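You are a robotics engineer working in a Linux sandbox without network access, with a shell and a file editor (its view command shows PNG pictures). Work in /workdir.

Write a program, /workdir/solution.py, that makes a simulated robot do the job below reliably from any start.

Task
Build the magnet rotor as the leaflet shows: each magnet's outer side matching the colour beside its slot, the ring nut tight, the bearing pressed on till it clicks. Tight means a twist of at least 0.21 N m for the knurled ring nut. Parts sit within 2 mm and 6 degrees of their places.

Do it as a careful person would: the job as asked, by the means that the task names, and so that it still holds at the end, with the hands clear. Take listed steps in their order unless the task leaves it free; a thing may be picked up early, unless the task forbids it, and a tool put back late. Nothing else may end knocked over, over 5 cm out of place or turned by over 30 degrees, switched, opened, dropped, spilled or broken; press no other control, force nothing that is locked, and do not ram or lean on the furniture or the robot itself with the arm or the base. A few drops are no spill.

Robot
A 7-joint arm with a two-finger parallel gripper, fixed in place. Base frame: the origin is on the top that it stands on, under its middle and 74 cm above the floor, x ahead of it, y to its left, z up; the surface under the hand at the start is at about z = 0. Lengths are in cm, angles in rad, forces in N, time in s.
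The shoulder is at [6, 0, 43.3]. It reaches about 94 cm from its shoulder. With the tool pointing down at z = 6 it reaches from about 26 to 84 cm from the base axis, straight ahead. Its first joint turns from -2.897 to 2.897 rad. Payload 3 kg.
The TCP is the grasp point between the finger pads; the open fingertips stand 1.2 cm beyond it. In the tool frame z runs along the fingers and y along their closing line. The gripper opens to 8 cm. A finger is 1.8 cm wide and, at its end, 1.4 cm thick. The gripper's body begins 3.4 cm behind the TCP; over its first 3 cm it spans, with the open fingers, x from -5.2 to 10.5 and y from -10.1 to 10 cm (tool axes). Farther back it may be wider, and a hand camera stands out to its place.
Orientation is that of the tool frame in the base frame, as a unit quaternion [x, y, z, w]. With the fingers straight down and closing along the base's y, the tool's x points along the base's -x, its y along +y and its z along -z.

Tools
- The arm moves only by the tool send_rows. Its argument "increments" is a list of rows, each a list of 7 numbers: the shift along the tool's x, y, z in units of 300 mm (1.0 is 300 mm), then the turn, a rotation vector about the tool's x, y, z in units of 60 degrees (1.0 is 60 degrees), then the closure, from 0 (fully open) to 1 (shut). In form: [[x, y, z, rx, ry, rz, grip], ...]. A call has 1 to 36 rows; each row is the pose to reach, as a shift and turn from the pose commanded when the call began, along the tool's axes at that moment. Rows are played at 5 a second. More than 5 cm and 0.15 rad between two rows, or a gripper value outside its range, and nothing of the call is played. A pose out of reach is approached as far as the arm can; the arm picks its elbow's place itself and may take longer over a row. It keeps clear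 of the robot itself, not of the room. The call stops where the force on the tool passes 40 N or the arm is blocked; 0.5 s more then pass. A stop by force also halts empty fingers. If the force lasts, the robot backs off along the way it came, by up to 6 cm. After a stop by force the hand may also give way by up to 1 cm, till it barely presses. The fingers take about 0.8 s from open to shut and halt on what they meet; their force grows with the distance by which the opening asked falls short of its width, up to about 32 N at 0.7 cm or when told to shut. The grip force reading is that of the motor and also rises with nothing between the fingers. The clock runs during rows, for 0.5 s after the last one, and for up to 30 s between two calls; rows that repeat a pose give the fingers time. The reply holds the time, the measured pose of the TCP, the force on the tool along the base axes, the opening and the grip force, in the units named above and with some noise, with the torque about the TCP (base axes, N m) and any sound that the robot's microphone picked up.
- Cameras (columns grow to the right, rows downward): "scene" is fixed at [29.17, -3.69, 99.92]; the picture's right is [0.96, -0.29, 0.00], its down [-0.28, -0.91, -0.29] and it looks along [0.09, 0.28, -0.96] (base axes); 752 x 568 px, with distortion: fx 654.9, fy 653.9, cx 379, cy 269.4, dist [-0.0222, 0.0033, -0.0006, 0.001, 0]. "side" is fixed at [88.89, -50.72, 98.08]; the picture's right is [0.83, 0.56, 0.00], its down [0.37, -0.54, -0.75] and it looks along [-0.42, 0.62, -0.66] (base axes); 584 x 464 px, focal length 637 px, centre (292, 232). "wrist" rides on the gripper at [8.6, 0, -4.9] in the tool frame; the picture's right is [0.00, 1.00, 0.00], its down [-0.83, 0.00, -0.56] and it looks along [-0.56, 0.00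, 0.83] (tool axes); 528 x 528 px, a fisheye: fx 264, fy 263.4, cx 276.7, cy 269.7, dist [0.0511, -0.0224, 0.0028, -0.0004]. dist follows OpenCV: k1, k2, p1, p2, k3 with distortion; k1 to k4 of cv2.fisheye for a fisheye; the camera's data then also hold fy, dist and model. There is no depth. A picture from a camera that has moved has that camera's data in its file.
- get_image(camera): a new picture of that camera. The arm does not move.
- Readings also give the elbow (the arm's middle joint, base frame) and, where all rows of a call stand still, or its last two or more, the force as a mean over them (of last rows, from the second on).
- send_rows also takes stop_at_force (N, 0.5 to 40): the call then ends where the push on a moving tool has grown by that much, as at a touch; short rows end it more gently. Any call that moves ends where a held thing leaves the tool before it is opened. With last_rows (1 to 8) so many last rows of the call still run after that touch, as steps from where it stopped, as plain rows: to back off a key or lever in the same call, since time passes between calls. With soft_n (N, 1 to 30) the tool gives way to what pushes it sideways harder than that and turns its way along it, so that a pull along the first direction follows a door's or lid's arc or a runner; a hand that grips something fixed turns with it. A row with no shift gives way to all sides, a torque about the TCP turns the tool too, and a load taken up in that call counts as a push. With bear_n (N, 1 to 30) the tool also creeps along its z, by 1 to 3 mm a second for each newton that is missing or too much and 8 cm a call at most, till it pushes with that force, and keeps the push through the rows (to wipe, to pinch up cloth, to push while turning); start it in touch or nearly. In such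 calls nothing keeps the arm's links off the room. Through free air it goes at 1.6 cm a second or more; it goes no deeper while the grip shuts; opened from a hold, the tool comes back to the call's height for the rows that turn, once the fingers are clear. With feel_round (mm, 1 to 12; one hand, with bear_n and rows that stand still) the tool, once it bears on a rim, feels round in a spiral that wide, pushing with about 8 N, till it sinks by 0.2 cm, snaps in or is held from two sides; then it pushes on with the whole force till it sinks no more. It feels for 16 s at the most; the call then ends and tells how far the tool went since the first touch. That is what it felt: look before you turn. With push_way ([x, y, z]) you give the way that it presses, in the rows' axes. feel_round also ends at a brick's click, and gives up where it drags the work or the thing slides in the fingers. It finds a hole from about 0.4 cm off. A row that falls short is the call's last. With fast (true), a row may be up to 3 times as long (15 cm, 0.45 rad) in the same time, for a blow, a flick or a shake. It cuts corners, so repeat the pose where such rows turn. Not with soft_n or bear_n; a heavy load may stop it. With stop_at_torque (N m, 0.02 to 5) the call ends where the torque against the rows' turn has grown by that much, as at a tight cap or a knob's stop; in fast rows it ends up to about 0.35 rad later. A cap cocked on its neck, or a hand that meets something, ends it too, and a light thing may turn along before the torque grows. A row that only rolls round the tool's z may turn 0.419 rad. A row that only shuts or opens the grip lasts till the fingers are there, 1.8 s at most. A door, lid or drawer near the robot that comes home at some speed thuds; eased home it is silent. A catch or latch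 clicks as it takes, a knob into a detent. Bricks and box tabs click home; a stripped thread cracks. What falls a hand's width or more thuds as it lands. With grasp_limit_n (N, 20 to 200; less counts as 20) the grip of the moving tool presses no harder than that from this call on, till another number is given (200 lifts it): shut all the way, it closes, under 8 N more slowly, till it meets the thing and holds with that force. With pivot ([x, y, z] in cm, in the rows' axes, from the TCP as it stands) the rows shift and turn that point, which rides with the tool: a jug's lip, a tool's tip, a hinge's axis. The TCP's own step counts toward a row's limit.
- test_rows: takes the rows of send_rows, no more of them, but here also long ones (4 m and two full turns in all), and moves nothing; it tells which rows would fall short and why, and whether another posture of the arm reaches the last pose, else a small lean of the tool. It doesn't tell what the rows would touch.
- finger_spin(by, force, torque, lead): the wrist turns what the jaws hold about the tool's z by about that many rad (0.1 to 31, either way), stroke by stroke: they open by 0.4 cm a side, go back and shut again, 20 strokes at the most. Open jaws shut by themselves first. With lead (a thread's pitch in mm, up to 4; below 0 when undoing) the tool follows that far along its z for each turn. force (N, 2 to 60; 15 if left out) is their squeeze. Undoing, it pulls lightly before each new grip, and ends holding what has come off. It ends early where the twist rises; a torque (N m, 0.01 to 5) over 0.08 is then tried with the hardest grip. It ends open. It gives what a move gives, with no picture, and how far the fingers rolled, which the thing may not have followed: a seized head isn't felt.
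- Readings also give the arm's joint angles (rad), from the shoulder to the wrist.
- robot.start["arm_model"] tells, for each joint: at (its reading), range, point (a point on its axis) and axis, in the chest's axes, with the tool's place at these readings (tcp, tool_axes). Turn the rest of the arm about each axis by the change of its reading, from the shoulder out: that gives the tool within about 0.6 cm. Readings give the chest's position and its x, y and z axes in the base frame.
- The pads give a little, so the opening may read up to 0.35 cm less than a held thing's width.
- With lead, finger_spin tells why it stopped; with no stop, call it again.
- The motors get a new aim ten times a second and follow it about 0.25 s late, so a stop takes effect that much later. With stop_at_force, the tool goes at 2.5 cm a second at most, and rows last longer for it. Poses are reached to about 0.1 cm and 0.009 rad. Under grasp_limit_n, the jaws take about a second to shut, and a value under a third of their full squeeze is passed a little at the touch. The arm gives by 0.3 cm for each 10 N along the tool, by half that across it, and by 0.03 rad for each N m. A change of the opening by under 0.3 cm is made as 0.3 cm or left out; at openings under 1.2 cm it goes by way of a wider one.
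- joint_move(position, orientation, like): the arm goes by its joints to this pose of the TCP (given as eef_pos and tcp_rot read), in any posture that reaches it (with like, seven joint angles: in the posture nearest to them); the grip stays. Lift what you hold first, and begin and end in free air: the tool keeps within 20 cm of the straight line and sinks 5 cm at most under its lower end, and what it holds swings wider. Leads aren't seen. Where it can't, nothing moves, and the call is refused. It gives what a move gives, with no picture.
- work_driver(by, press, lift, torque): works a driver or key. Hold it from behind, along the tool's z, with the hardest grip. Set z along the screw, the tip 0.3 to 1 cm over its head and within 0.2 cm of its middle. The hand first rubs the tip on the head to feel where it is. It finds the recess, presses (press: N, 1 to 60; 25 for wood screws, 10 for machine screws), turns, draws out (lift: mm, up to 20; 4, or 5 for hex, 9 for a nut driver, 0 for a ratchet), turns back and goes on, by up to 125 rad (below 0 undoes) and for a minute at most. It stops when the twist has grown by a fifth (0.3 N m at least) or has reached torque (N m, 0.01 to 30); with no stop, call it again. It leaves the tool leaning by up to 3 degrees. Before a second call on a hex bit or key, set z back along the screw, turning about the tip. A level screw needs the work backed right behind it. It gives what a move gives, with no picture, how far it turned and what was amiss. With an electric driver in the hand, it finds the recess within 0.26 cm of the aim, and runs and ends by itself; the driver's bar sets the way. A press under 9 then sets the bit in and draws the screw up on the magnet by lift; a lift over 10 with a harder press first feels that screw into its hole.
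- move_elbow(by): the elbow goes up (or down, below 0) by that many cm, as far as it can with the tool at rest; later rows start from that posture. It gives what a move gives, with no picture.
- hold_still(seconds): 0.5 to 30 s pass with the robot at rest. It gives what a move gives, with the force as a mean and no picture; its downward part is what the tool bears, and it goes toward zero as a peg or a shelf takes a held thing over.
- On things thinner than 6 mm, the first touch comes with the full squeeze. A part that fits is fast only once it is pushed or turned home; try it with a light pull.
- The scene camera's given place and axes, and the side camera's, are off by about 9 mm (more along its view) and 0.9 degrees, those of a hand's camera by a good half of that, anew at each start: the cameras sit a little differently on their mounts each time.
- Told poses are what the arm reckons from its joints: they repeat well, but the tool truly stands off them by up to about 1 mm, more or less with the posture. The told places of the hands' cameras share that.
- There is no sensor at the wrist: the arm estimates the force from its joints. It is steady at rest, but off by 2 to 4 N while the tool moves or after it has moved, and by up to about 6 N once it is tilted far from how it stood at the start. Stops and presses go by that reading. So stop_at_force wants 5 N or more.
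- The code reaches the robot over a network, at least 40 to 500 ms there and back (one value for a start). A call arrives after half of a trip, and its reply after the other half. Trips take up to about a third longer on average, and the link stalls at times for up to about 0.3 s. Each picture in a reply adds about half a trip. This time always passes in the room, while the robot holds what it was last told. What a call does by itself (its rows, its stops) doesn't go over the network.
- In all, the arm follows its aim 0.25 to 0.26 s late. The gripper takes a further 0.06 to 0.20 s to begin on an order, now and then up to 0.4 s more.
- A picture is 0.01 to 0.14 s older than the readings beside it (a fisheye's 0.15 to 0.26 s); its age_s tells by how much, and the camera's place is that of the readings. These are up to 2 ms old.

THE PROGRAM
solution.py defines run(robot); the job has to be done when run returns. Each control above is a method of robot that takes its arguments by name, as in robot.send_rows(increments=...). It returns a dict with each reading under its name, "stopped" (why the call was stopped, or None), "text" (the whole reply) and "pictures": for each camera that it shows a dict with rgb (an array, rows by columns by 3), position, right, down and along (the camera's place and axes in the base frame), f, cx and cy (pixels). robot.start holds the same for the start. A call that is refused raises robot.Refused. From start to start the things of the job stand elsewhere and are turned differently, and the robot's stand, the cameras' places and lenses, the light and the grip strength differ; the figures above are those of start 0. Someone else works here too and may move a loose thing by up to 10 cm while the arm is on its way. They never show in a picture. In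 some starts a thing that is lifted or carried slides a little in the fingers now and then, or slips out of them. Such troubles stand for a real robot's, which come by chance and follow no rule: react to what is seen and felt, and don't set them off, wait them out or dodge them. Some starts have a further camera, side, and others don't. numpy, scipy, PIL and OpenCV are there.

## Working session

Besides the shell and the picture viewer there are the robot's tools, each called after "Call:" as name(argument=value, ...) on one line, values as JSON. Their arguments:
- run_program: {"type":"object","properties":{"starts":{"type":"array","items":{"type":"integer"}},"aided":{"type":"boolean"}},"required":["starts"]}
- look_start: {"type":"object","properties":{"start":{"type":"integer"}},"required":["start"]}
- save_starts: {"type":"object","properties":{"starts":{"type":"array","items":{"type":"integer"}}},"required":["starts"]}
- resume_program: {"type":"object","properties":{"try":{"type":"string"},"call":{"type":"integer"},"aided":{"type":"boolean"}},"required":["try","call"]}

Start 0 reads:
time: 0.0
eef_pos: [25.03, 34.79, 32.75]
tcp_rot: [0.0, 1.0, 0.0, 0.0]
ft_force: [0.0, 0.0, 0.0]
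torque: [0.0, 0.0, 0.0]
finger_gap: 8.01
grasp_force: 0.1
joint angles: [1.04, -0.297, 0.031, 2.688, 0.014, 0.75, 1.059]
elbow: [5.09, -1.0, 75.91]
chest position: [0.02, -0.01, 43.3]
chest axes: [[1.0, 0.0004, 0.0], [-0.0004, 1.0, 0.0], [0.0, 0.0, 1.0]]
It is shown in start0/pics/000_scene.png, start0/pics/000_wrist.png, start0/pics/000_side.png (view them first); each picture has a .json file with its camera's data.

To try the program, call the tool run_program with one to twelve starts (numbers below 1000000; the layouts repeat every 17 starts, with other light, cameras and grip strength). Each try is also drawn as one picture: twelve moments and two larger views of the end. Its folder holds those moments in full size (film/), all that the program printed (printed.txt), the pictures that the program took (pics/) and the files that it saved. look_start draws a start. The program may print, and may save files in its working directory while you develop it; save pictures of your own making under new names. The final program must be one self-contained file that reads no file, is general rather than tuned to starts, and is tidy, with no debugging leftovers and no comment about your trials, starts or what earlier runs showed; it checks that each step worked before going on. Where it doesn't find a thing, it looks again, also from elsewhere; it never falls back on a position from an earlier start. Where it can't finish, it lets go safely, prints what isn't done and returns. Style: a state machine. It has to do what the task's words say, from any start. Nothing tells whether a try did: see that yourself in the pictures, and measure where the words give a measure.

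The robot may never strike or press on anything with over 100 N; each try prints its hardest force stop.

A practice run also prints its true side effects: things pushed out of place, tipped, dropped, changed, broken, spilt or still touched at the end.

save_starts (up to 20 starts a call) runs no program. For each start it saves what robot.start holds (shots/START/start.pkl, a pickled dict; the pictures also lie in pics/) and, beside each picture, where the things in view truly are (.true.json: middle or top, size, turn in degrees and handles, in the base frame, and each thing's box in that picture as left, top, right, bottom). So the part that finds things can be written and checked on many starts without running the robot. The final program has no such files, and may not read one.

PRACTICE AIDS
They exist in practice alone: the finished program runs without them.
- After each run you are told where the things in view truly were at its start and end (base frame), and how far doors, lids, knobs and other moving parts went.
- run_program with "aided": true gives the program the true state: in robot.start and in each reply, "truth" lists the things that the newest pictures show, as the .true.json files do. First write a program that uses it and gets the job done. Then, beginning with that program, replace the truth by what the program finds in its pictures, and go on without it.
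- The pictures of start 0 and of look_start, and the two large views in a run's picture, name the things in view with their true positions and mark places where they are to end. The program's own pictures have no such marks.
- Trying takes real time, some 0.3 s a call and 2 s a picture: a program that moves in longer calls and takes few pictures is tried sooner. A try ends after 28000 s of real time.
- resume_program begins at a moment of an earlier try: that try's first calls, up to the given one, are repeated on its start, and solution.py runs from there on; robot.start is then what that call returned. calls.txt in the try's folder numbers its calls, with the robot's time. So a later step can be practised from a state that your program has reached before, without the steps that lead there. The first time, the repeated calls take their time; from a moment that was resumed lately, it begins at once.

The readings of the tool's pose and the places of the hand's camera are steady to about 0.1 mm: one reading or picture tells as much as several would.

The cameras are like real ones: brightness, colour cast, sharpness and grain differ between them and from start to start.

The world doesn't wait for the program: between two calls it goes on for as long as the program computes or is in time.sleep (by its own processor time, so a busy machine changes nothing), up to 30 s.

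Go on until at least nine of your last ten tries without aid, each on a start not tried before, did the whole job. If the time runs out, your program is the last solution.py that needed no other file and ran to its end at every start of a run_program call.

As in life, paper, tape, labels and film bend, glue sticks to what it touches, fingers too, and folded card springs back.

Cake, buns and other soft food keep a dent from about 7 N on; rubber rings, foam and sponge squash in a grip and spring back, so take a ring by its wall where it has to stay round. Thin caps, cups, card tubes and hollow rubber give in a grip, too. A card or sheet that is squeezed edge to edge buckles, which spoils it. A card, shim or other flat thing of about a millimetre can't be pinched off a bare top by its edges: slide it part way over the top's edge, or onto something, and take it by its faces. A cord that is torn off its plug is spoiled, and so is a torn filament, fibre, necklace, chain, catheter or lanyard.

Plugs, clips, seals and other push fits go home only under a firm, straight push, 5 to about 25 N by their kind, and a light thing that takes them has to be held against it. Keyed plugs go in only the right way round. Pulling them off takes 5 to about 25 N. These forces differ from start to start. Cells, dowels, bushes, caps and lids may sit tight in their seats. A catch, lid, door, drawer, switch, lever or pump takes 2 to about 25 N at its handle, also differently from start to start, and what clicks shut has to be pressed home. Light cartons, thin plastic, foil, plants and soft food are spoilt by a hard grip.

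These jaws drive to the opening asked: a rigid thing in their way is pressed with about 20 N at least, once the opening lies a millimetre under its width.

```bash
cd /workdir; ls -laR . | head -50; for f in start0/pics/*.json; do echo $f; cat $f; echo; done; python3 -V; nproc; free -g
```

```text
.:
total 16
drwxr-xr-x  4 agent agent 4096 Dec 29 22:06 .
drwxr-xr-x 22 root  root  4096 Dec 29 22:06 ..
drwxr-xr-x  2 agent agent 4096 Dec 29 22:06 pics
drwxr-xr-x  3 agent agent 4096 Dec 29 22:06 start0

./pics:
total 8
drwxr-xr-x 2 agent agent 4096 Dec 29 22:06 .
drwxr-xr-x 4 agent agent 4096 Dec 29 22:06 ..

./start0:
total 12
drwxr-xr-x 3 agent agent 4096 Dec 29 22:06 .
drwxr-xr-x 4 agent agent 4096 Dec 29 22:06 ..
drwxr-xr-x 2 agent agent 4096 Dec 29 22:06 pics

./start0/pics:
total 1316
drwxr-xr-x 2 agent agent   4096 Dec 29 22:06 .
drwxr-xr-x 3 agent agent   4096 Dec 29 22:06 ..
-rw-r--r-- 1 agent agent    273 Jan  1  1970 000_scene.json
-rw-r--r-- 1 agent agent 466165 Jan  1  1970 000_scene.png
-rw-r--r-- 1 agent agent    195 Jan  1  1970 000_side.json
-rw-r--r-- 1 agent agent 438869 Jan  1  1970 000_side.png
-rw-r--r-- 1 agent agent    268 Jan  1  1970 000_wrist.json
-rw-r--r-- 1 agent agent 417731 Jan  1  1970 000_wrist.png
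start0/pics/000_scene.json
{"position": [29.17, -3.69, 99.92], "right": [0.9557, -0.2944, 0.0], "down": [-0.2817, -0.9144, -0.2908], "along": [0.0856, 0.2779, -0.9568], "f": 654.9, "cx": 379.0, "cy": 269.4, "fy": 653.9, "dist": [-0.0222, 0.0033, -0.0006, 0.001, 0], "model": "radial", "age_s": 0.079}
start0/pics/000_side.json
{"position": [88.89, -50.72, 98.08], "right": [0.8263, 0.5632, 0.0], "down": [0.3705, -0.5436, -0.7532], "along": [-0.4242, 0.6223, -0.6578], "f": 637.4, "cx": 292.0, "cy": 232.0, "age_s": 0.078}
start0/pics/000_wrist.json
{"position": [16.45, 34.78, 37.66], "right": [-0.0013, 1.0, -0.0022], "down": [0.8271, 0.0023, 0.562], "along": [0.562, -0.001, -0.8271], "f": 264.0, "cx": 276.7, "cy": 269.7, "fy": 263.4, "dist": [0.0511, -0.0224, 0.0028, -0.0004], "model": "fisheye", "age_s": 0.214}
Python 3.13.15
2
               total        used        free      shared  buff/cache   available
Mem:               3           0           3           0           0           3
Swap:              0           0           0
```

View /workdir/start0/pics/000_scene.png

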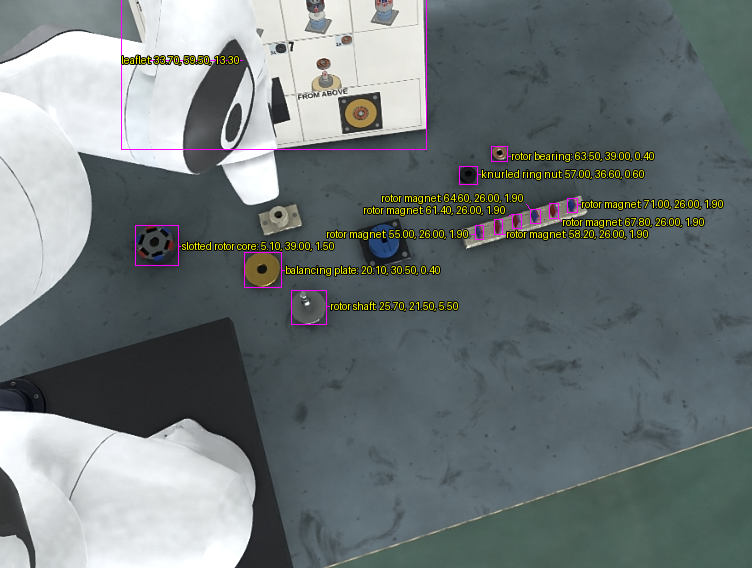

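View /workdir/start0/pics/000_wrist.png

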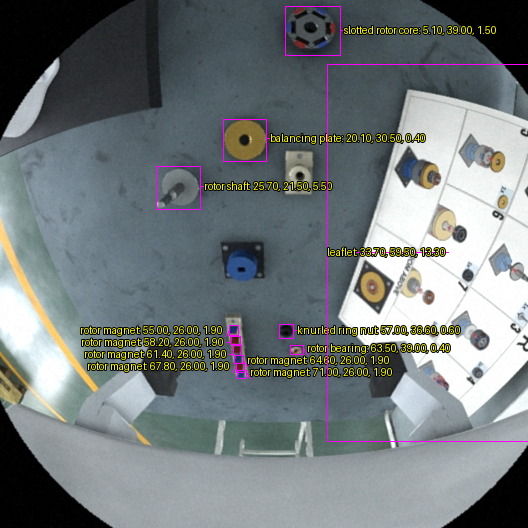

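View /workdir/start0/pics/000_side.png

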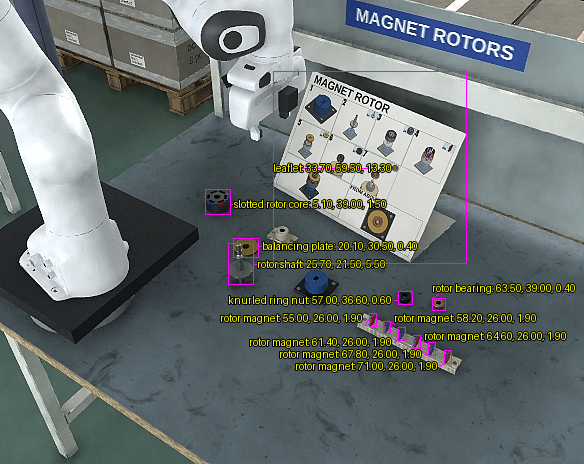

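Call:
save_starts(starts=[0,1,2,3,4,5,6,7,8,9,10,11,12,13,14,15,16])

```text
shots/0: start.pkl, pics/000_scene.true.json, pics/000_wrist.true.json, pics/000_side.true.json
shots/1: start.pkl, pics/000_scene.true.json, pics/000_wrist.true.json, pics/000_side.true.json
shots/2: start.pkl, pics/000_scene.true.json, pics/000_wrist.true.json, pics/000_side.true.json
shots/3: start.pkl, pics/000_scene.true.json, pics/000_wrist.true.json, pics/000_side.true.json
shots/4: start.pkl, pics/000_scene.true.json, pics/000_wrist.true.json, pics/000_side.true.json
shots/5: start.pkl, pics/000_scene.true.json, pics/000_wrist.true.json, pics/000_side.true.json
shots/6: start.pkl, pics/000_scene.true.json, pics/000_wrist.true.json, pics/000_side.true.json
shots/7: start.pkl, pics/000_scene.true.json, pics/000_wrist.true.json, pics/000_side.true.json
shots/8: start.pkl, pics/000_scene.true.json, pics/000_wrist.true.json, pics/000_side.true.json
shots/9: start.pkl, pics/000_scene.true.json, pics/000_wrist.true.json, pics/000_side.true.json
shots/10: start.pkl, pics/000_scene.true.json, pics/000_wrist.true.json, pics/000_side.true.json
shots/11: start.pkl, pics/000_scene.true.json, pics/000_wrist.true.json, pics/000_side.true.json
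shots/12: start.pkl, pics/000_scene.true.json, pics/000_wrist.true.json, pics/000_side.true.json
shots/13: start.pkl, pics/000_scene.true.json, pics/000_wrist.true.json, pics/000_side.true.json
shots/14: start.pkl, pics/000_scene.true.json, pics/000_wrist.true.json, pics/000_side.true.json
shots/15: start.pkl, pics/000_scene.true.json, pics/000_wrist.true.json, pics/000_side.true.json
shots/16: start.pkl, pics/000_scene.true.json, pics/000_wrist.true.json, pics/000_side.true.json
```

```bash
cd /workdir; ls -R shots/0; python3 -c "
import pickle,json
s=pickle.load(open('shots/0/start.pkl','rb'))
for k,v in s.items():
    if k=='pictures':
        for c,p in v.items(): print(c,{a:(b if a!='rgb' else b.shape) for a,b in p.items()})
    else: print(k,v)
"; cat shots/0/pics/000_scene.true.json; pip list 2>/dev/null
```

```text
shots/0:
pics
start.pkl

shots/0/pics:
000_scene.json
000_scene.png
000_scene.true.json
000_side.json
000_side.png
000_side.true.json
000_wrist.json
000_wrist.png
000_wrist.true.json
stopped None
text time: 0.0
eef_pos: [25.03, 34.79, 32.75]
tcp_rot: [0.0, 1.0, 0.0, 0.0]
ft_force: [0.0, 0.0, 0.0]
torque: [0.0, 0.0, 0.0]
finger_gap: 8.01
grasp_force: 0.1
joint angles: [1.04, -0.297, 0.031, 2.688, 0.014, 0.75, 1.059]
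elbow: [5.09, -1.0, 75.91]
chest position: [0.02, -0.01, 43.3]
chest axes: [[1.0, 0.0004, 0.0], [-0.0004, 1.0, 0.0], [0.0, 0.0, 1.0]]
time 0.0
eef_pos [25.03, 34.79, 32.75]
tcp_rot [0.0, 1.0, 0.0, 0.0]
ft_force [0.0, 0.0, 0.0]
torque [0.0, 0.0, 0.0]
finger_gap 8.01
grasp_force 0.1
joint angles [1.04, -0.297, 0.031, 2.688, 0.014, 0.75, 1.059]
elbow [5.09, -1.0, 75.91]
chest position [0.02, -0.01, 43.3]
chest axes [[1.0, 0.0004, 0.0], [-0.0004, 1.0, 0.0], [0.0, 0.0, 1.0]]
scene {'position': array([29.17, -3.69, 99.92]), 'right': array([ 0.9557, -0.2944,  0.    ]), 'down': array([-0.2817, -0.9144, -0.2908]), 'along': array([ 0.0856,  0.2779, -0.9568]), 'f': 654.9, 'cx': 379.0, 'cy': 269.4, 'fy': 653.9, 'dist': array([-0.0222,  0.0033, -0.0006,  0.001 ,  0.    ]), 'model': 'radial', 'age_s': 0.079, 'rgb': (568, 752, 3)}
wrist {'position': array([16.45, 34.78, 37.66]), 'right': array([-0.0013,  1.    , -0.0022]), 'down': array([0.8271, 0.0023, 0.562 ]), 'along': array([ 0.562 , -0.001 , -0.8271]), 'f': 264.0, 'cx': 276.7, 'cy': 269.7, 'fy': 263.4, 'dist': array([ 0.0511, -0.0224,  0.0028, -0.0004]), 'model': 'fisheye', 'age_s': 0.214, 'rgb': (528, 528, 3)}
side {'position': array([ 88.89, -50.72,  98.08]), 'right': array([0.8263, 0.5632, 0.    ]), 'down': array([ 0.3705, -0.5436, -0.7532]), 'along': array([-0.4242,  0.6223, -0.6578]), 'f': 637.4, 'cx': 292.0, 'cy': 232.0, 'age_s': 0.078, 'rgb': (464, 584, 3)}
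arm_model {'at': [1.03952, -0.29688, 0.03159, 2.68833, 0.01361, 0.75084, 1.05941], 'range': [[-2.86234, 2.86234], [-1.72788, 1.72788], [-2.86234, 2.86234], [0.10472, 3.03687], [-2.86234, 2.86234], [-0.57596, 3.12414], [-3.64774, 2.07694]], 'point': [[6.0, 0.0, 0.0], [6.0, 0.0, 0.0], [1.32, -7.97, 30.22], [5.09, -1.04, 32.63], [20.74, 27.11, 10.16], [20.74, 27.11, 10.16], [25.04, 34.78, -0.54]], 'axis': [[0.0, 0.0, 1.0], [-0.8622, 0.5066, 0.0], [-0.1482, -0.2522, 0.9563], [-0.877, 0.4804, -0.0092], [0.3334, 0.5946, -0.7317], [-0.8722, 0.4891, 0.0], [-0.0004, -0.0006, -1.0]], 'slides': [False, False, False, False, False, False, False], 'tcp': [25.04, 34.78, -10.54], 'tool_axes': [[-1.0, -0.0003, 0.0004], [-0.0003, 1.0, -0.0006], [-0.0004, -0.0006, -1.0]]}
{"time_s": 0.0, "things": [{"name": "rotor shaft", "centre": [25.7, 21.5, 5.5], "size": [5.3, 5.3, 11.0], "yaw": 20.0, "tilt": 0, "foot_top_z": [0.0, 11.0], "box": [291, 290, 326, 324]}, {"name": "balancing plate", "centre": [20.1, 30.5, 0.4], "size": [5.7, 5.7, 0.8], "yaw": 9.0, "tilt": 0, "foot_top_z": [0.0, 0.8], "box": [244, 252, 281, 287]}, {"name": "slotted rotor core", "centre": [5.1, 39.0, 1.5], "size": [5.8, 5.8, 3.0], "yaw": -148.0, "tilt": 0, "foot_top_z": [0.0, 3.0], "box": [135, 225, 178, 265]}, {"name": "rotor magnet", "centre": [55.0, 26.0, 1.9], "size": [0.5, 1.6, 3.0], "yaw": 0.0, "tilt": 0, "foot_top_z": [0.4, 3.4], "box": [475, 225, 483, 239]}, {"name": "rotor magnet", "centre": [58.2, 26.0, 1.9], "size": [0.5, 1.6, 3.0], "yaw": -180.0, "tilt": 0, "foot_top_z": [0.4, 3.4], "box": [494, 219, 502, 234]}, {"name": "rotor magnet", "centre": [61.4, 26.0, 1.9], "size": [0.5, 1.6, 3.0], "yaw": -180.0, "tilt": 0, "foot_top_z": [0.4, 3.4], "box": [512, 214, 521, 228]}, {"name": "rotor magnet", "centre": [64.6, 26.0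, 1.9], "size": [0.5, 1.6, 3.0], "yaw": 0.0, "tilt": 0, "foot_top_z": [0.4, 3.4], "box": [530, 209, 540, 223]}, {"name": "rotor magnet", "centre": [67.8, 26.0, 1.9], "size": [0.5, 1.6, 3.0], "yaw": -180.0, "tilt": 0, "foot_top_z": [0.4, 3.4], "box": [549, 203, 558, 218]}, {"name": "rotor magnet", "centre": [71.0, 26.0, 1.9], "size": [0.5, 1.6, 3.0], "yaw": 0.0, "tilt": 0, "foot_top_z": [0.4, 3.4], "box": [567, 198, 577, 212]}, {"name": "knurled ring nut", "centre": [57.0, 36.6, 0.6], "size": [2.8, 2.8, 1.2], "yaw": -40.0, "tilt": 0, "foot_top_z": [0.0, 1.2], "box": [459, 166, 477, 184]}, {"name": "rotor bearing", "centre": [63.5, 39.0, 0.4], "size": [2.6, 2.6, 0.8], "yaw": -22.0, "tilt": 0, "foot_top_z": [0.0, 0.8], "box": [491, 146, 507, 161]}, {"name": "leaflet", "centre": [33.7, 59.5, 13.3], "size": [42.0, 19.3, 26.5], "yaw": -8.0, "tilt": 0, "foot_top_z": [0.0, 26.5], "box": [121, -34, 426, 149]}]}
```

```bash
cd /workdir; python3 -c "
import pickle,json,os
for i in range(17):
    s=pickle.load(open(f'shots/{i}/start.pkl','rb'))
    print('---',i,s['eef_pos'],s['tcp_rot'],s['joint angles'],[k for k in s if k in ('scene','side','wrist')], s['scene']['position'], s['scene']['rgb'].shape, s['scene']['f'],s['wrist']['rgb'].shape,s['wrist']['f'],s['wrist'].get('model'))
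    seen={}
    for c in ('scene','side','wrist'):
        p=f'shots/{i}/pics/000_{c}.true.json'
        if os.path.exists(p):
            for t in json.load(open(p))['things']:
                seen.setdefault((t['name'],tuple(t['centre'])),[t,''])[1]+=c[1]
    for k,(t,c) in seen.items(): print('   ',t['name'],t['centre'],t['size'],t['yaw'],c)
"
```

```text
Traceback (most recent call last):
  File "<string>", line 5, in <module>
    print('---',i,s['eef_pos'],s['tcp_rot'],s['joint angles'],[k for k in s if k in ('scene','side','wrist')], s['scene']['position'], s['scene']['rgb'].shape, s['scene']['f'],s['wrist']['rgb'].shape,s['wrist']['f'],s['wrist'].get('model'))
                                                                                                               ~^^^^^^^^^
KeyError: 'scene'
```

```bash
cd /workdir; python3 -c "
import pickle,cv2,numpy as np
for c in ('scene','side','wrist'):
  ims=[]
  for i in range(17):
    s=pickle.load(open(f'shots/{i}/start.pkl','rb'))
    im=s[c]['rgb'][:,:,::-1].copy() if c in s else np.zeros((10,10,3),np.uint8)
    im=cv2.resize(im,(500,400) if c!='wrist' else (450,450),interpolation=cv2.INTER_AREA); cv2.putText(im,str(i),(5,25),0,1,(0,255,255),2); ims.append(im)
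  ims.append(ims[0]*0)
  for h in range(2):
    cv2.imwrite(f'pics/m_{c}{h}.png',np.vstack([np.hstack(ims[h*9+r*3:h*9+r*3+3]) for r in range(3)]))
"
```

```text
(no output)
```

```bash
cd /workdir; python3 -c "
import pickle,json,os
for i in range(17):
    s=pickle.load(open(f'shots/{i}/start.pkl','rb'));P=s['pictures']
    print('---',i,s['eef_pos'],s['tcp_rot'],s['joint angles'],list(P), P['scene']['position'], P['scene']['rgb'].shape, P['scene']['f'],P['wrist']['rgb'].shape,P['wrist']['f'],P['wrist'].get('model'),s['chest position'])
    seen={}
    for c in ('scene','side','wrist'):
        p=f'shots/{i}/pics/000_{c}.true.json'
        if os.path.exists(p):
            for t in json.load(open(p))['things']:
                seen.setdefault((t['name'],tuple(t['centre'])),[t,''])[1]+=c[1]
    out=[]
    for k,(t,c) in seen.items(): out.append(f\"{t['name'].split()[-1]}{t['centre']} y{t['yaw']:.0f} {c}\"+(str(t['size']) if 'magnet' not in t['name'] else ''))
    print('   ','; '.join(out))
"
python3 -c "
import pickle,cv2,numpy as np
for c in ('scene','side','wrist'):
  ims=[]
  for i in range(17):
    s=pickle.load(open(f'shots/{i}/start.pkl','rb'))['pictures']
    im=s[c]['rgb'][:,:,::-1].copy() if c in s else np.zeros((10,10,3),np.uint8)
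    im=cv2.resize(im,(500,400) if c!='wrist' else (450,450),interpolation=cv2.INTER_AREA); cv2.putText(im,str(i),(5,25),0,1,(0,255,255),2); ims.append(im)
  ims.append(ims[0]*0)
  for h in range(2):
    cv2.imwrite(f'pics/m_{c}{h}.png',np.vstack([np.hstack(ims[h*9+r*3:h*9+r*3+3]) for r in range(3)]))
"
```

```text
--- 0 [25.03, 34.79, 32.75] [0.0, 1.0, 0.0, 0.0] [1.04, -0.297, 0.031, 2.688, 0.014, 0.75, 1.059] ['scene', 'wrist', 'side'] [29.17 -3.69 99.92] (568, 752, 3) 654.9 (528, 528, 3) 264.0 fisheye [0.02, -0.01, 43.3]
    shaft[25.7, 21.5, 5.5] y20 cir[5.3, 5.3, 11.0]; plate[20.1, 30.5, 0.4] y9 cir[5.7, 5.7, 0.8]; core[5.1, 39.0, 1.5] y-148 cir[5.8, 5.8, 3.0]; magnet[55.0, 26.0, 1.9] y0 cir; magnet[58.2, 26.0, 1.9] y-180 cir; magnet[61.4, 26.0, 1.9] y-180 cir; magnet[64.6, 26.0, 1.9] y0 cir; magnet[67.8, 26.0, 1.9] y-180 cir; magnet[71.0, 26.0, 1.9] y0 cir; nut[57.0, 36.6, 0.6] y-40 cir[2.8, 2.8, 1.2]; bearing[63.5, 39.0, 0.4] y-22 cir[2.6, 2.6, 0.8]; leaflet[33.7, 59.5, 13.3] y-8 cir[42.0, 19.3, 26.5]
--- 1 [27.73, -31.05, 29.77] [0.0, 1.0, 0.0, 0.0] [-0.962, -0.279, 0.0, 2.768, 0.0, 0.653, -0.962] ['scene', 'wrist', 'side'] [ -8.33 -68.91 132.65] (568, 752, 3) 774.6 (528, 528, 3) 264.0 fisheye [-0.0, 0.02, 43.31]
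    shaft[30.4, -12.0, 5.5] y-73 cir[5.3, 5.3, 11.0]; plate[30.2, 0.0, 0.4] y58 cir[5.7, 5.7, 0.8]; core[26.6, -22.0, 1.5] y-85 cir[5.8, 5.8, 3.0]; magnet[21.0, -50.0, 1.9] y-90 cir; magnet[21.0, -53.2, 1.9] y90 cir; magnet[21.0, -56.4, 1.9] y90 cir; magnet[21.0, -59.6, 1.9] y-90 cir; magnet[21.0, -62.8, 1.9] y90 cir; magnet[21.0, -66.0, 1.9] y-90 cir; nut[22.5, -40.7, 0.6] y147 cir[2.8, 2.8, 1.2]; bearing[38.9, -58.8, 0.4] y3 cir[2.6, 2.6, 0.8]; leaflet[55.8, -36.9, 13.3] y-84 cir[42.0, 19.3, 26.5]
--- 2 [50.05, 2.05, 34.82] [0.0, 1.0, 0.0, 0.0] [0.017, -0.202, 0.028, 2.531, 0.007, 0.813, 0.04] ['scene', 'wrist', 'side'] [ 38.03   5.95 101.56] (568, 752, 3) 722.4 (528, 528, 3) 264.0 fisheye [-0.0, -0.01, 43.32]
    shaft[22.2, 31.3, 5.5] y-141 cir[5.3, 5.3, 11.0]; plate[9.6, 37.1, 0.4] y99 cir[5.7, 5.7, 0.8]; core[55.8, 20.9, 1.5] y26 cir[5.8, 5.8, 3.0]; magnet[55.0, 31.0, 1.9] y0 cir; magnet[58.2, 31.0, 1.9] y-180 cir; magnet[61.4, 31.0, 1.9] y-180 cir; magnet[64.6, 31.0, 1.9] y0 cir; magnet[67.8, 31.0, 1.9] y-180 cir; magnet[71.0, 31.0, 1.9] y0 cir; nut[56.9, 41.2, 0.6] y-167 cir[2.8, 2.8, 1.2]; bearing[63.2, 42.8, 0.4] y-151 cir[2.6, 2.6, 0.8]
--- 3 [48.28, -4.3, 29.16] [0.0, 1.0, 0.0, 0.0] [0.246, -0.138, -0.358, 2.63, -0.08, 0.644, -0.044] ['scene', 'wrist', 'side'] [74.72  6.54 97.94] (568, 752, 3) 480.0 (528, 528, 3) 264.0 fisheye [0.01, 0.0, 43.29]
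    shaft[20.9, 32.6, 5.5] y102 cir[5.3, 5.3, 11.0]; plate[33.3, 8.1, 0.4] y128 cir[5.7, 5.7, 0.8]; core[58.0, 14.7, 1.5] y-69 cir[5.8, 5.8, 3.0]; magnet[65.0, 21.0, 1.9] y0 cir; magnet[68.2, 21.0, 1.9] y-180 cir; magnet[71.4, 21.0, 1.9] y-180 cir; magnet[74.6, 21.0, 1.9] y0 cir; magnet[77.8, 21.0, 1.9] y-180 cir; magnet[81.0, 21.0, 1.9] y0 cir; nut[60.7, 38.1, 0.6] y93 cir[2.8, 2.8, 1.2]; bearing[71.8, 28.7, 0.4] y67 cir[2.6, 2.6, 0.8]
--- 4 [24.28, 39.3, 26.09] [0.001, 1.0, -0.001, -0.001] [1.096, -0.028, 0.04, 2.616, 0.003, 0.557, 1.133] ['scene', 'wrist', 'side'] [ 44.58   8.28 101.72] (568, 752, 3) 682.7 (528, 528, 3) 264.0 fisheye [0.0, 0.0, 43.3]
    shaft[40.5, 19.5, 5.5] y-150 cir[5.3, 5.3, 11.0]; plate[10.2, 34.6, 0.4] y-1 cir[5.7, 5.7, 0.8]; core[57.3, 42.7, 1.5] y-81 cir[5.8, 5.8, 3.0]; magnet[55.0, 31.0, 1.9] y0 cir; magnet[58.2, 31.0, 1.9] y-180 cir; magnet[61.4, 31.0, 1.9] y-180 cir; magnet[64.6, 31.0, 1.9] y0 cir; magnet[67.8, 31.0, 1.9] y-180 cir; magnet[71.0, 31.0, 1.9] y0 cir; nut[49.3, 37.6, 0.6] y-30 cir[2.8, 2.8, 1.2]; bearing[70.6, 36.5, 0.4] y-32 cir[2.6, 2.6, 0.8]; leaflet[52.0, 57.9, 13.3] y1 cir[42.0, 19.3, 26.5]
--- 5 [35.06, -38.83, 33.8] [-0.001, 1.0, 0.0, 0.0] [-0.922, -0.058, -0.007, 2.4, -0.002, 0.801, -0.929] ['scene', 'wrist', 'side'] [ 39.25 -20.3  100.31] (568, 752, 3) 774.6 (528, 528, 3) 264.0 fisheye [0.01, 0.02, 43.29]
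    shaft[44.9, 5.0, 5.5] y-154 cir[5.3, 5.3, 11.0]; plate[57.0, 5.6, 0.4] y-60 cir[5.7, 5.7, 0.8]; core[37.8, 16.0, 1.5] y163 cir[5.8, 5.8, 3.0]; magnet[60.8, -17.0, 1.9] y-45 cir; magnet[63.1, -19.2, 1.9] y135 cir; magnet[65.3, -21.5, 1.9] y135 cir; magnet[67.6, -23.8, 1.9] y-45 cir; magnet[69.9, -26.0, 1.9] y135 cir; magnet[72.1, -28.3, 1.9] y-45 cir; nut[59.6, -10.1, 0.6] y-131 cir[2.8, 2.8, 1.2]; bearing[76.1, -13.1, 0.4] y-19 cir[2.6, 2.6, 0.8]
--- 6 [51.24, 1.87, 33.47] [-0.001, 1.0, 0.0, 0.0] [0.003, -0.143, 0.038, 2.506, 0.007, 0.778, 0.035] ['scene', 'wrist', 'side'] [66.8  13.3  99.13] (568, 752, 3) 547.4 (528, 528, 3) 264.0 fisheye [-0.0, 0.02, 43.3]
    shaft[35.8, 43.3, 5.5] y-173 cir[5.3, 5.3, 11.0]; plate[27.5, 33.1, 0.4] y134 cir[5.7, 5.7, 0.8]; core[29.1, 20.4, 1.5] y173 cir[5.8, 5.8, 3.0]; magnet[55.0, 31.0, 1.9] y0 cir; magnet[58.2, 31.0, 1.9] y-180 cir; magnet[61.4, 31.0, 1.9] y-180 cir; magnet[64.6, 31.0, 1.9] y0 cir; magnet[67.8, 31.0, 1.9] y-180 cir; magnet[71.0, 31.0, 1.9] y0 cir; nut[45.7, 45.3, 0.6] y-27 cir[2.8, 2.8, 1.2]; bearing[59.1, 50.8, 0.4] y-60 cir[2.6, 2.6, 0.8]
--- 7 [48.14, 5.87, 26.56] [0.001, 1.0, 0.0, 0.0] [0.091, -0.061, 0.049, 2.639, 0.005, 0.562, 0.134] ['scene', 'wrist', 'side'] [53.49 11.1  97.74] (568, 752, 3) 581.2 (528, 528, 3) 264.0 fisheye [-0.0, 0.01, 43.28]
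    shaft[31.2, 42.2, 5.5] y23 cir[5.3, 5.3, 11.0]; plate[17.0, 24.5, 0.4] y-10 cir[5.7, 5.7, 0.8]; core[33.6, 14.0, 1.5] y162 cir[5.8, 5.8, 3.0]; magnet[45.0, 26.0, 1.9] y0 cir; magnet[48.2, 26.0, 1.9] y-180 cir; magnet[51.4, 26.0, 1.9] y-180 cir; magnet[54.6, 26.0, 1.9] y0 cir; magnet[57.8, 26.0, 1.9] y-180 cir; magnet[61.0, 26.0, 1.9] y0 cir; nut[40.8, 36.4, 0.6] y113 cir[2.8, 2.8, 1.2]; bearing[48.7, 35.3, 0.4] y97 cir[2.6, 2.6, 0.8]
--- 8 [47.27, -11.15, 31.2] [0.0, 1.0, 0.0, 0.001] [0.267, -0.197, -0.543, 2.606, -0.155, 0.71, -0.15] ['scene', 'wrist', 'side'] [ 67.08   8.8  136.8 ] (568, 752, 3) 774.6 (528, 528, 3) 264.0 fisheye [0.01, -0.02, 43.3]
    shaft[53.5, -4.1, 5.5] y153 cir[5.3, 5.3, 11.0]; plate[33.9, 22.6, 0.4] y-63 cir[5.7, 5.7, 0.8]; core[33.7, -7.6, 1.5] y147 cir[5.8, 5.8, 3.0]; magnet[53.7, -24.0, 1.9] y-45 cir; magnet[56.0, -26.3, 1.9] y135 cir; magnet[58.3, -28.6, 1.9] y135 cir; magnet[60.5, -30.8, 1.9] y-45 cir; magnet[62.8, -33.1, 1.9] y135 cir; magnet[65.1, -35.4, 1.9] y-45 cir; nut[63.2, -21.2, 0.6] y-52 cir[2.8, 2.8, 1.2]; bearing[72.7, -20.6, 0.4] y-87 cir[2.6, 2.6, 0.8]; leaflet[71.0, 8.1, 13.3] y-52 cir[42.0, 19.3, 26.5]
--- 9 [55.47, 7.71, 25.86] [0.0, 1.0, 0.0, 0.0] [0.155, 0.141, 0.0, 2.395, 0.0, 0.606, 0.154] ['scene', 'wrist', 'side'] [ 16.9   10.13 103.  ] (568, 752, 3) 774.6 (528, 528, 3) 264.0 fisheye [-0.0, 0.02, 43.31]
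    shaft[21.3, 33.9, 5.5] y-126 cir[5.3, 5.3, 11.0]; plate[9.7, 48.3, 0.4] y36 cir[5.7, 5.7, 0.8]; core[37.0, 21.9, 1.5] y106 cir[5.8, 5.8, 3.0]; magnet[55.0, 31.0, 1.9] y0 cir; magnet[58.2, 31.0, 1.9] y-180 cir; magnet[61.4, 31.0, 1.9] y-180 cir; magnet[64.6, 31.0, 1.9] y0 cir; magnet[67.8, 31.0, 1.9] y-180 cir; magnet[71.0, 31.0, 1.9] y0 cir; nut[46.8, 33.0, 0.6] y-59 cir[2.8, 2.8, 1.2]; bearing[56.8, 40.5, 0.4] y101 cir[2.6, 2.6, 0.8]
--- 10 [33.26, -36.35, 33.67] [0.001, 1.0, 0.001, 0.0] [-0.927, -0.141, 0.0, 2.499, 0.0, 0.785, -0.927] ['scene', 'wrist', 'side'] [22.82 -6.92 98.24] (568, 752, 3) 664.3 (528, 528, 3) 264.0 fisheye [-0.02, 0.0, 43.3]
    shaft[48.2, -19.6, 5.5] y-115 cir[5.3, 5.3, 11.0]; plate[37.0, 13.4, 0.4] y131 cir[5.7, 5.7, 0.8]; core[27.8, 6.1, 1.5] y20 cir[5.8, 5.8, 3.0]; magnet[60.8, -17.0, 1.9] y-45 cir; magnet[63.1, -19.2, 1.9] y135 cir; magnet[65.3, -21.5, 1.9] y135 cir; magnet[67.6, -23.8, 1.9] y-45 cir; magnet[69.9, -26.0, 1.9] y135 cir; magnet[72.1, -28.3, 1.9] y-45 cir; nut[65.2, -4.0, 0.6] y112 cir[2.8, 2.8, 1.2]; bearing[74.0, -4.1, 0.4] y-90 cir[2.6, 2.6, 0.8]
--- 11 [34.72, 33.88, 31.84] [0.0, 1.0, 0.0, 0.0] [0.838, -0.134, 0.03, 2.55, 0.005, 0.728, 0.864] ['scene', 'wrist', 'side'] [59.61 17.85 97.31] (568, 752, 3) 774.6 (528, 528, 3) 264.0 fisheye [0.01, 0.0, 43.31]
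    shaft[38.5, 36.3, 5.5] y-135 cir[5.3, 5.3, 11.0]; plate[47.6, 20.2, 0.4] y75 cir[5.7, 5.7, 0.8]; core[32.6, 23.1, 1.5] y165 cir[5.8, 5.8, 3.0]; magnet[52.3, 39.6, 1.9] y45 cir; magnet[54.6, 41.9, 1.9] y-135 cir; magnet[56.9, 44.1, 1.9] y-135 cir; magnet[59.1, 46.4, 1.9] y45 cir; magnet[61.4, 48.6, 1.9] y-135 cir; magnet[63.6, 50.9, 1.9] y45 cir; nut[42.1, 41.0, 0.6] y-39 cir[2.8, 2.8, 1.2]; bearing[55.4, 57.3, 0.4] y-125 cir[2.6, 2.6, 0.8]; leaflet[18.3, 49.7, 13.3] y32 cir[42.0, 19.3, 26.5]
--- 12 [29.74, -44.91, 31.13] [-0.002, 1.0, 0.0, 0.0] [-1.084, 0.051, 0.0, 2.344, 0.0, 0.747, -1.087] ['scene', 'wrist', 'side'] [  3.52 -58.73  96.61] (568, 752, 3) 668.7 (528, 528, 3) 264.0 fisheye [0.01, 0.01, 43.29]
    shaft[19.1, -41.8, 5.5] y-52 cir[5.3, 5.3, 11.0]; plate[20.2, -29.5, 0.4] y-166 cir[5.7, 5.7, 0.8]; core[24.3, -20.0, 1.5] y63 cir[5.8, 5.8, 3.0]; magnet[31.0, -55.0, 1.9] y-90 cir; magnet[31.0, -58.2, 1.9] y90 cir; magnet[31.0, -61.4, 1.9] y90 cir; magnet[31.0, -64.6, 1.9] y-90 cir; magnet[31.0, -67.8, 1.9] y90 cir; magnet[31.0, -71.0, 1.9] y-90 cir; nut[32.3, -46.6, 0.6] y-16 cir[2.8, 2.8, 1.2]; bearing[39.5, -55.2, 0.4] y47 cir[2.6, 2.6, 0.8]; leaflet[60.6, -33.9, 13.3] y-82 cir[42.0, 19.3, 26.5]
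--- 13 [17.36, 45.31, 26.62] [0.0, 1.0, 0.0, 0.0] [1.318, 0.042, 0.007, 2.505, 0.0, 0.593, 1.325] ['scene', 'wrist', 'side'] [37.62  4.38 96.13] (568, 752, 3) 665.9 (528, 528, 3) 264.0 fisheye [0.0, -0.0, 43.31]
    shaft[30.7, 35.0, 5.5] y57 cir[5.3, 5.3, 11.0]; plate[22.9, 25.9, 0.4] y70 cir[5.7, 5.7, 0.8]; core[35.1, 23.8, 1.5] y32 cir[5.8, 5.8, 3.0]; magnet[55.0, 31.0, 1.9] y0 cir; magnet[58.2, 31.0, 1.9] y-180 cir; magnet[61.4, 31.0, 1.9] y-180 cir; magnet[64.6, 31.0, 1.9] y0 cir; magnet[67.8, 31.0, 1.9] y-180 cir; magnet[71.0, 31.0, 1.9] y0 cir; nut[44.7, 24.6, 0.6] y147 cir[2.8, 2.8, 1.2]; bearing[68.6, 42.9, 0.4] y-72 cir[2.6, 2.6, 0.8]; leaflet[32.1, 61.4, 13.3] y11 cir[42.0, 19.3, 26.5]
--- 14 [50.62, 12.78, 33.69] [0.0, 1.0, 0.0, 0.0] [0.243, -0.115, 0.037, 2.468, 0.005, 0.787, 0.274] ['scene', 'wrist', 'side'] [51.07 43.91 96.49] (568, 752, 3) 762.2 (528, 528, 3) 264.0 fisheye [0.02, -0.01, 43.33]
    shaft[34.0, 39.0, 5.5] y118 cir[5.3, 5.3, 11.0]; plate[18.1, 23.6, 0.4] y-55 cir[5.7, 5.7, 0.8]; core[48.7, 41.2, 1.5] y89 cir[5.8, 5.8, 3.0]; magnet[55.0, 31.0, 1.9] y0 cir; magnet[58.2, 31.0, 1.9] y-180 cir; magnet[61.4, 31.0, 1.9] y-180 cir; magnet[64.6, 31.0, 1.9] y0 cir; magnet[67.8, 31.0, 1.9] y-180 cir; magnet[71.0, 31.0, 1.9] y0 cir; nut[58.3, 43.2, 0.6] y172 cir[2.8, 2.8, 1.2]; bearing[72.5, 37.5, 0.4] y34 cir[2.6, 2.6, 0.8]
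--- 15 [30.42, 41.06, 31.16] [0.0, 1.0, 0.0, 0.0] [1.011, -0.028, 0.023, 2.445, 0.002, 0.724, 1.033] ['scene', 'wrist', 'side'] [ 71.33   7.27 130.9 ] (568, 752, 3) 774.6 (528, 528, 3) 264.0 fisheye [0.01, 0.0, 43.29]
    shaft[35.3, 37.8, 6.1] y-41 cir[5.3, 5.3, 11.0]; plate[14.9, 24.6, 0.4] y-114 cir[5.7, 5.7, 0.8]; core[46.8, 29.1, 1.5] y-82 cir[5.8, 5.8, 3.0]; magnet[52.3, 46.7, 1.9] y45 cir; magnet[54.6, 48.9, 1.9] y-135 cir; magnet[56.9, 51.2, 1.9] y-135 cir; magnet[59.1, 53.5, 1.9] y45 cir; magnet[61.4, 55.7, 1.9] y-135 cir; magnet[63.6, 58.0, 1.9] y45 cir; nut[34.7, 47.7, 0.6] y81 cir[2.8, 2.8, 1.2]; bearing[51.3, 54.0, 0.4] y179 cir[2.6, 2.6, 0.8]; leaflet[27.3, 66.5, 13.3] y30 cir[42.0, 19.3, 26.5]
--- 16 [51.45, 8.4, 33.43] [0.0, 1.0, 0.0, 0.0] [0.143, -0.115, 0.038, 2.478, 0.007, 0.778, 0.178] ['scene', 'wrist', 'side'] [30.12 46.53 94.88] (568, 752, 3) 609.4 (528, 528, 3) 264.0 fisheye [-0.01, -0.02, 43.3]
    shaft[21.5, 25.4, 6.3] y4 cir[5.3, 5.3, 11.0]; plate[20.3, 25.1, 0.4] y-35 cir[5.7, 5.7, 0.8]; core[39.7, 33.0, 1.5] y107 cir[5.8, 5.8, 3.0]; magnet[50.0, 21.0, 1.9] y0 cir; magnet[53.2, 21.0, 1.9] y180 cir; magnet[56.4, 21.0, 1.9] y180 cir; magnet[59.6, 21.0, 1.9] y0 cir; magnet[62.8, 21.0, 1.9] y180 cir; magnet[66.0, 21.0, 1.9] y0 cir; nut[56.0, 35.3, 0.6] y106 cir[2.8, 2.8, 1.2]; bearing[50.3, 34.6, 0.4] y-126 cir[2.6, 2.6, 0.8]
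```

View /workdir/pics/m_scene0.png

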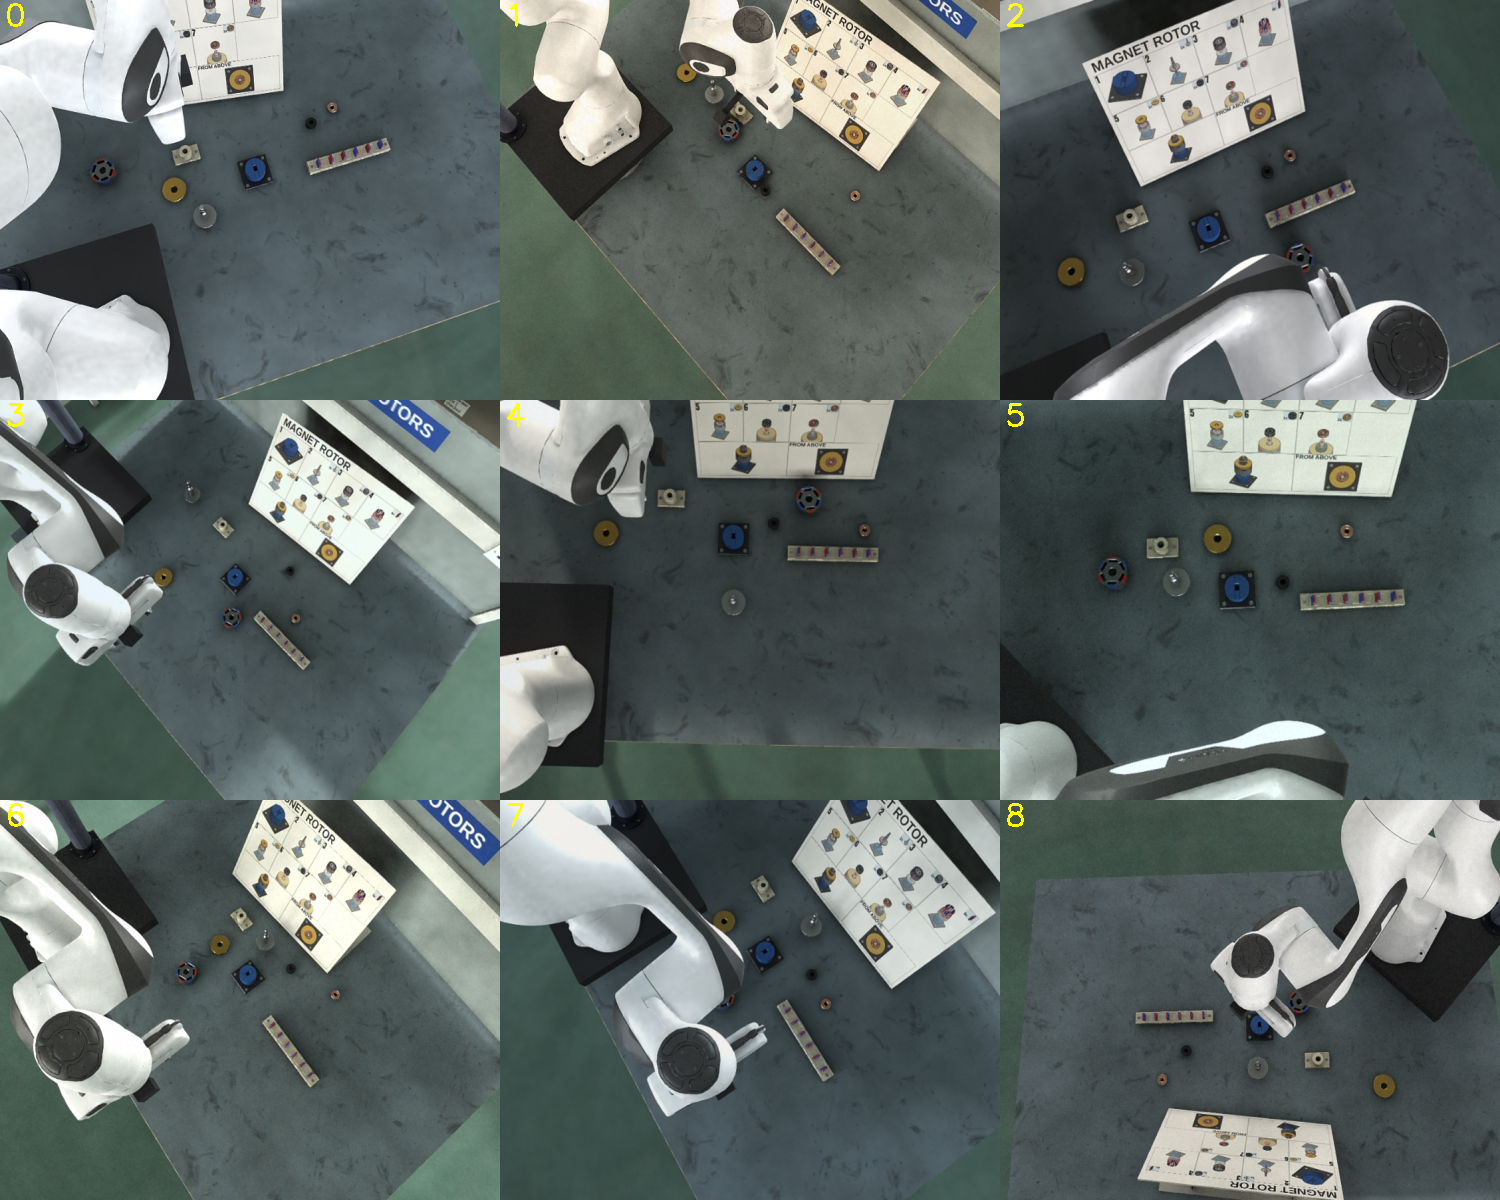

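View /workdir/pics/m_scene1.png

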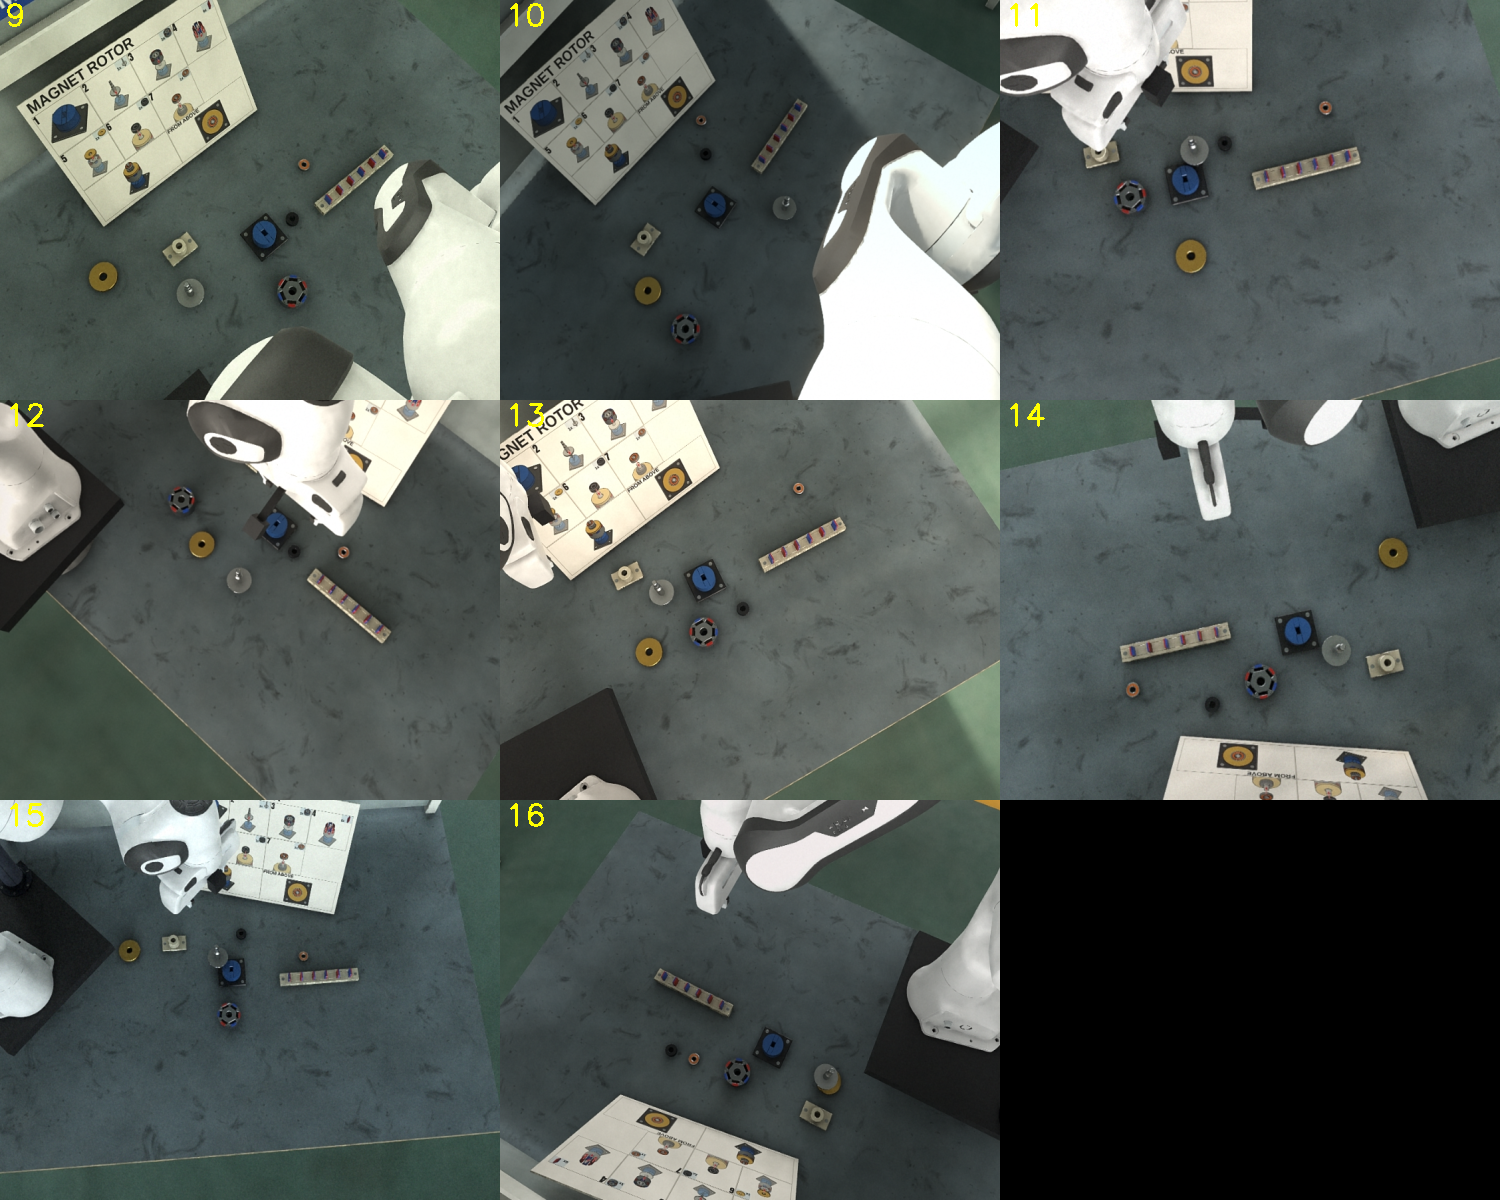

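```bash
cd /workdir; python3 -c "
import pickle,cv2,numpy as np
s=pickle.load(open('shots/2/start.pkl','rb'))['pictures']
im=s['scene']['rgb'][:,:,::-1]
cv2.imwrite('pics/a.png',cv2.resize(im[0:280,110:480],None,fx=4,fy=4,interpolation=cv2.INTER_CUBIC))
"
```

```text
(no output)
```

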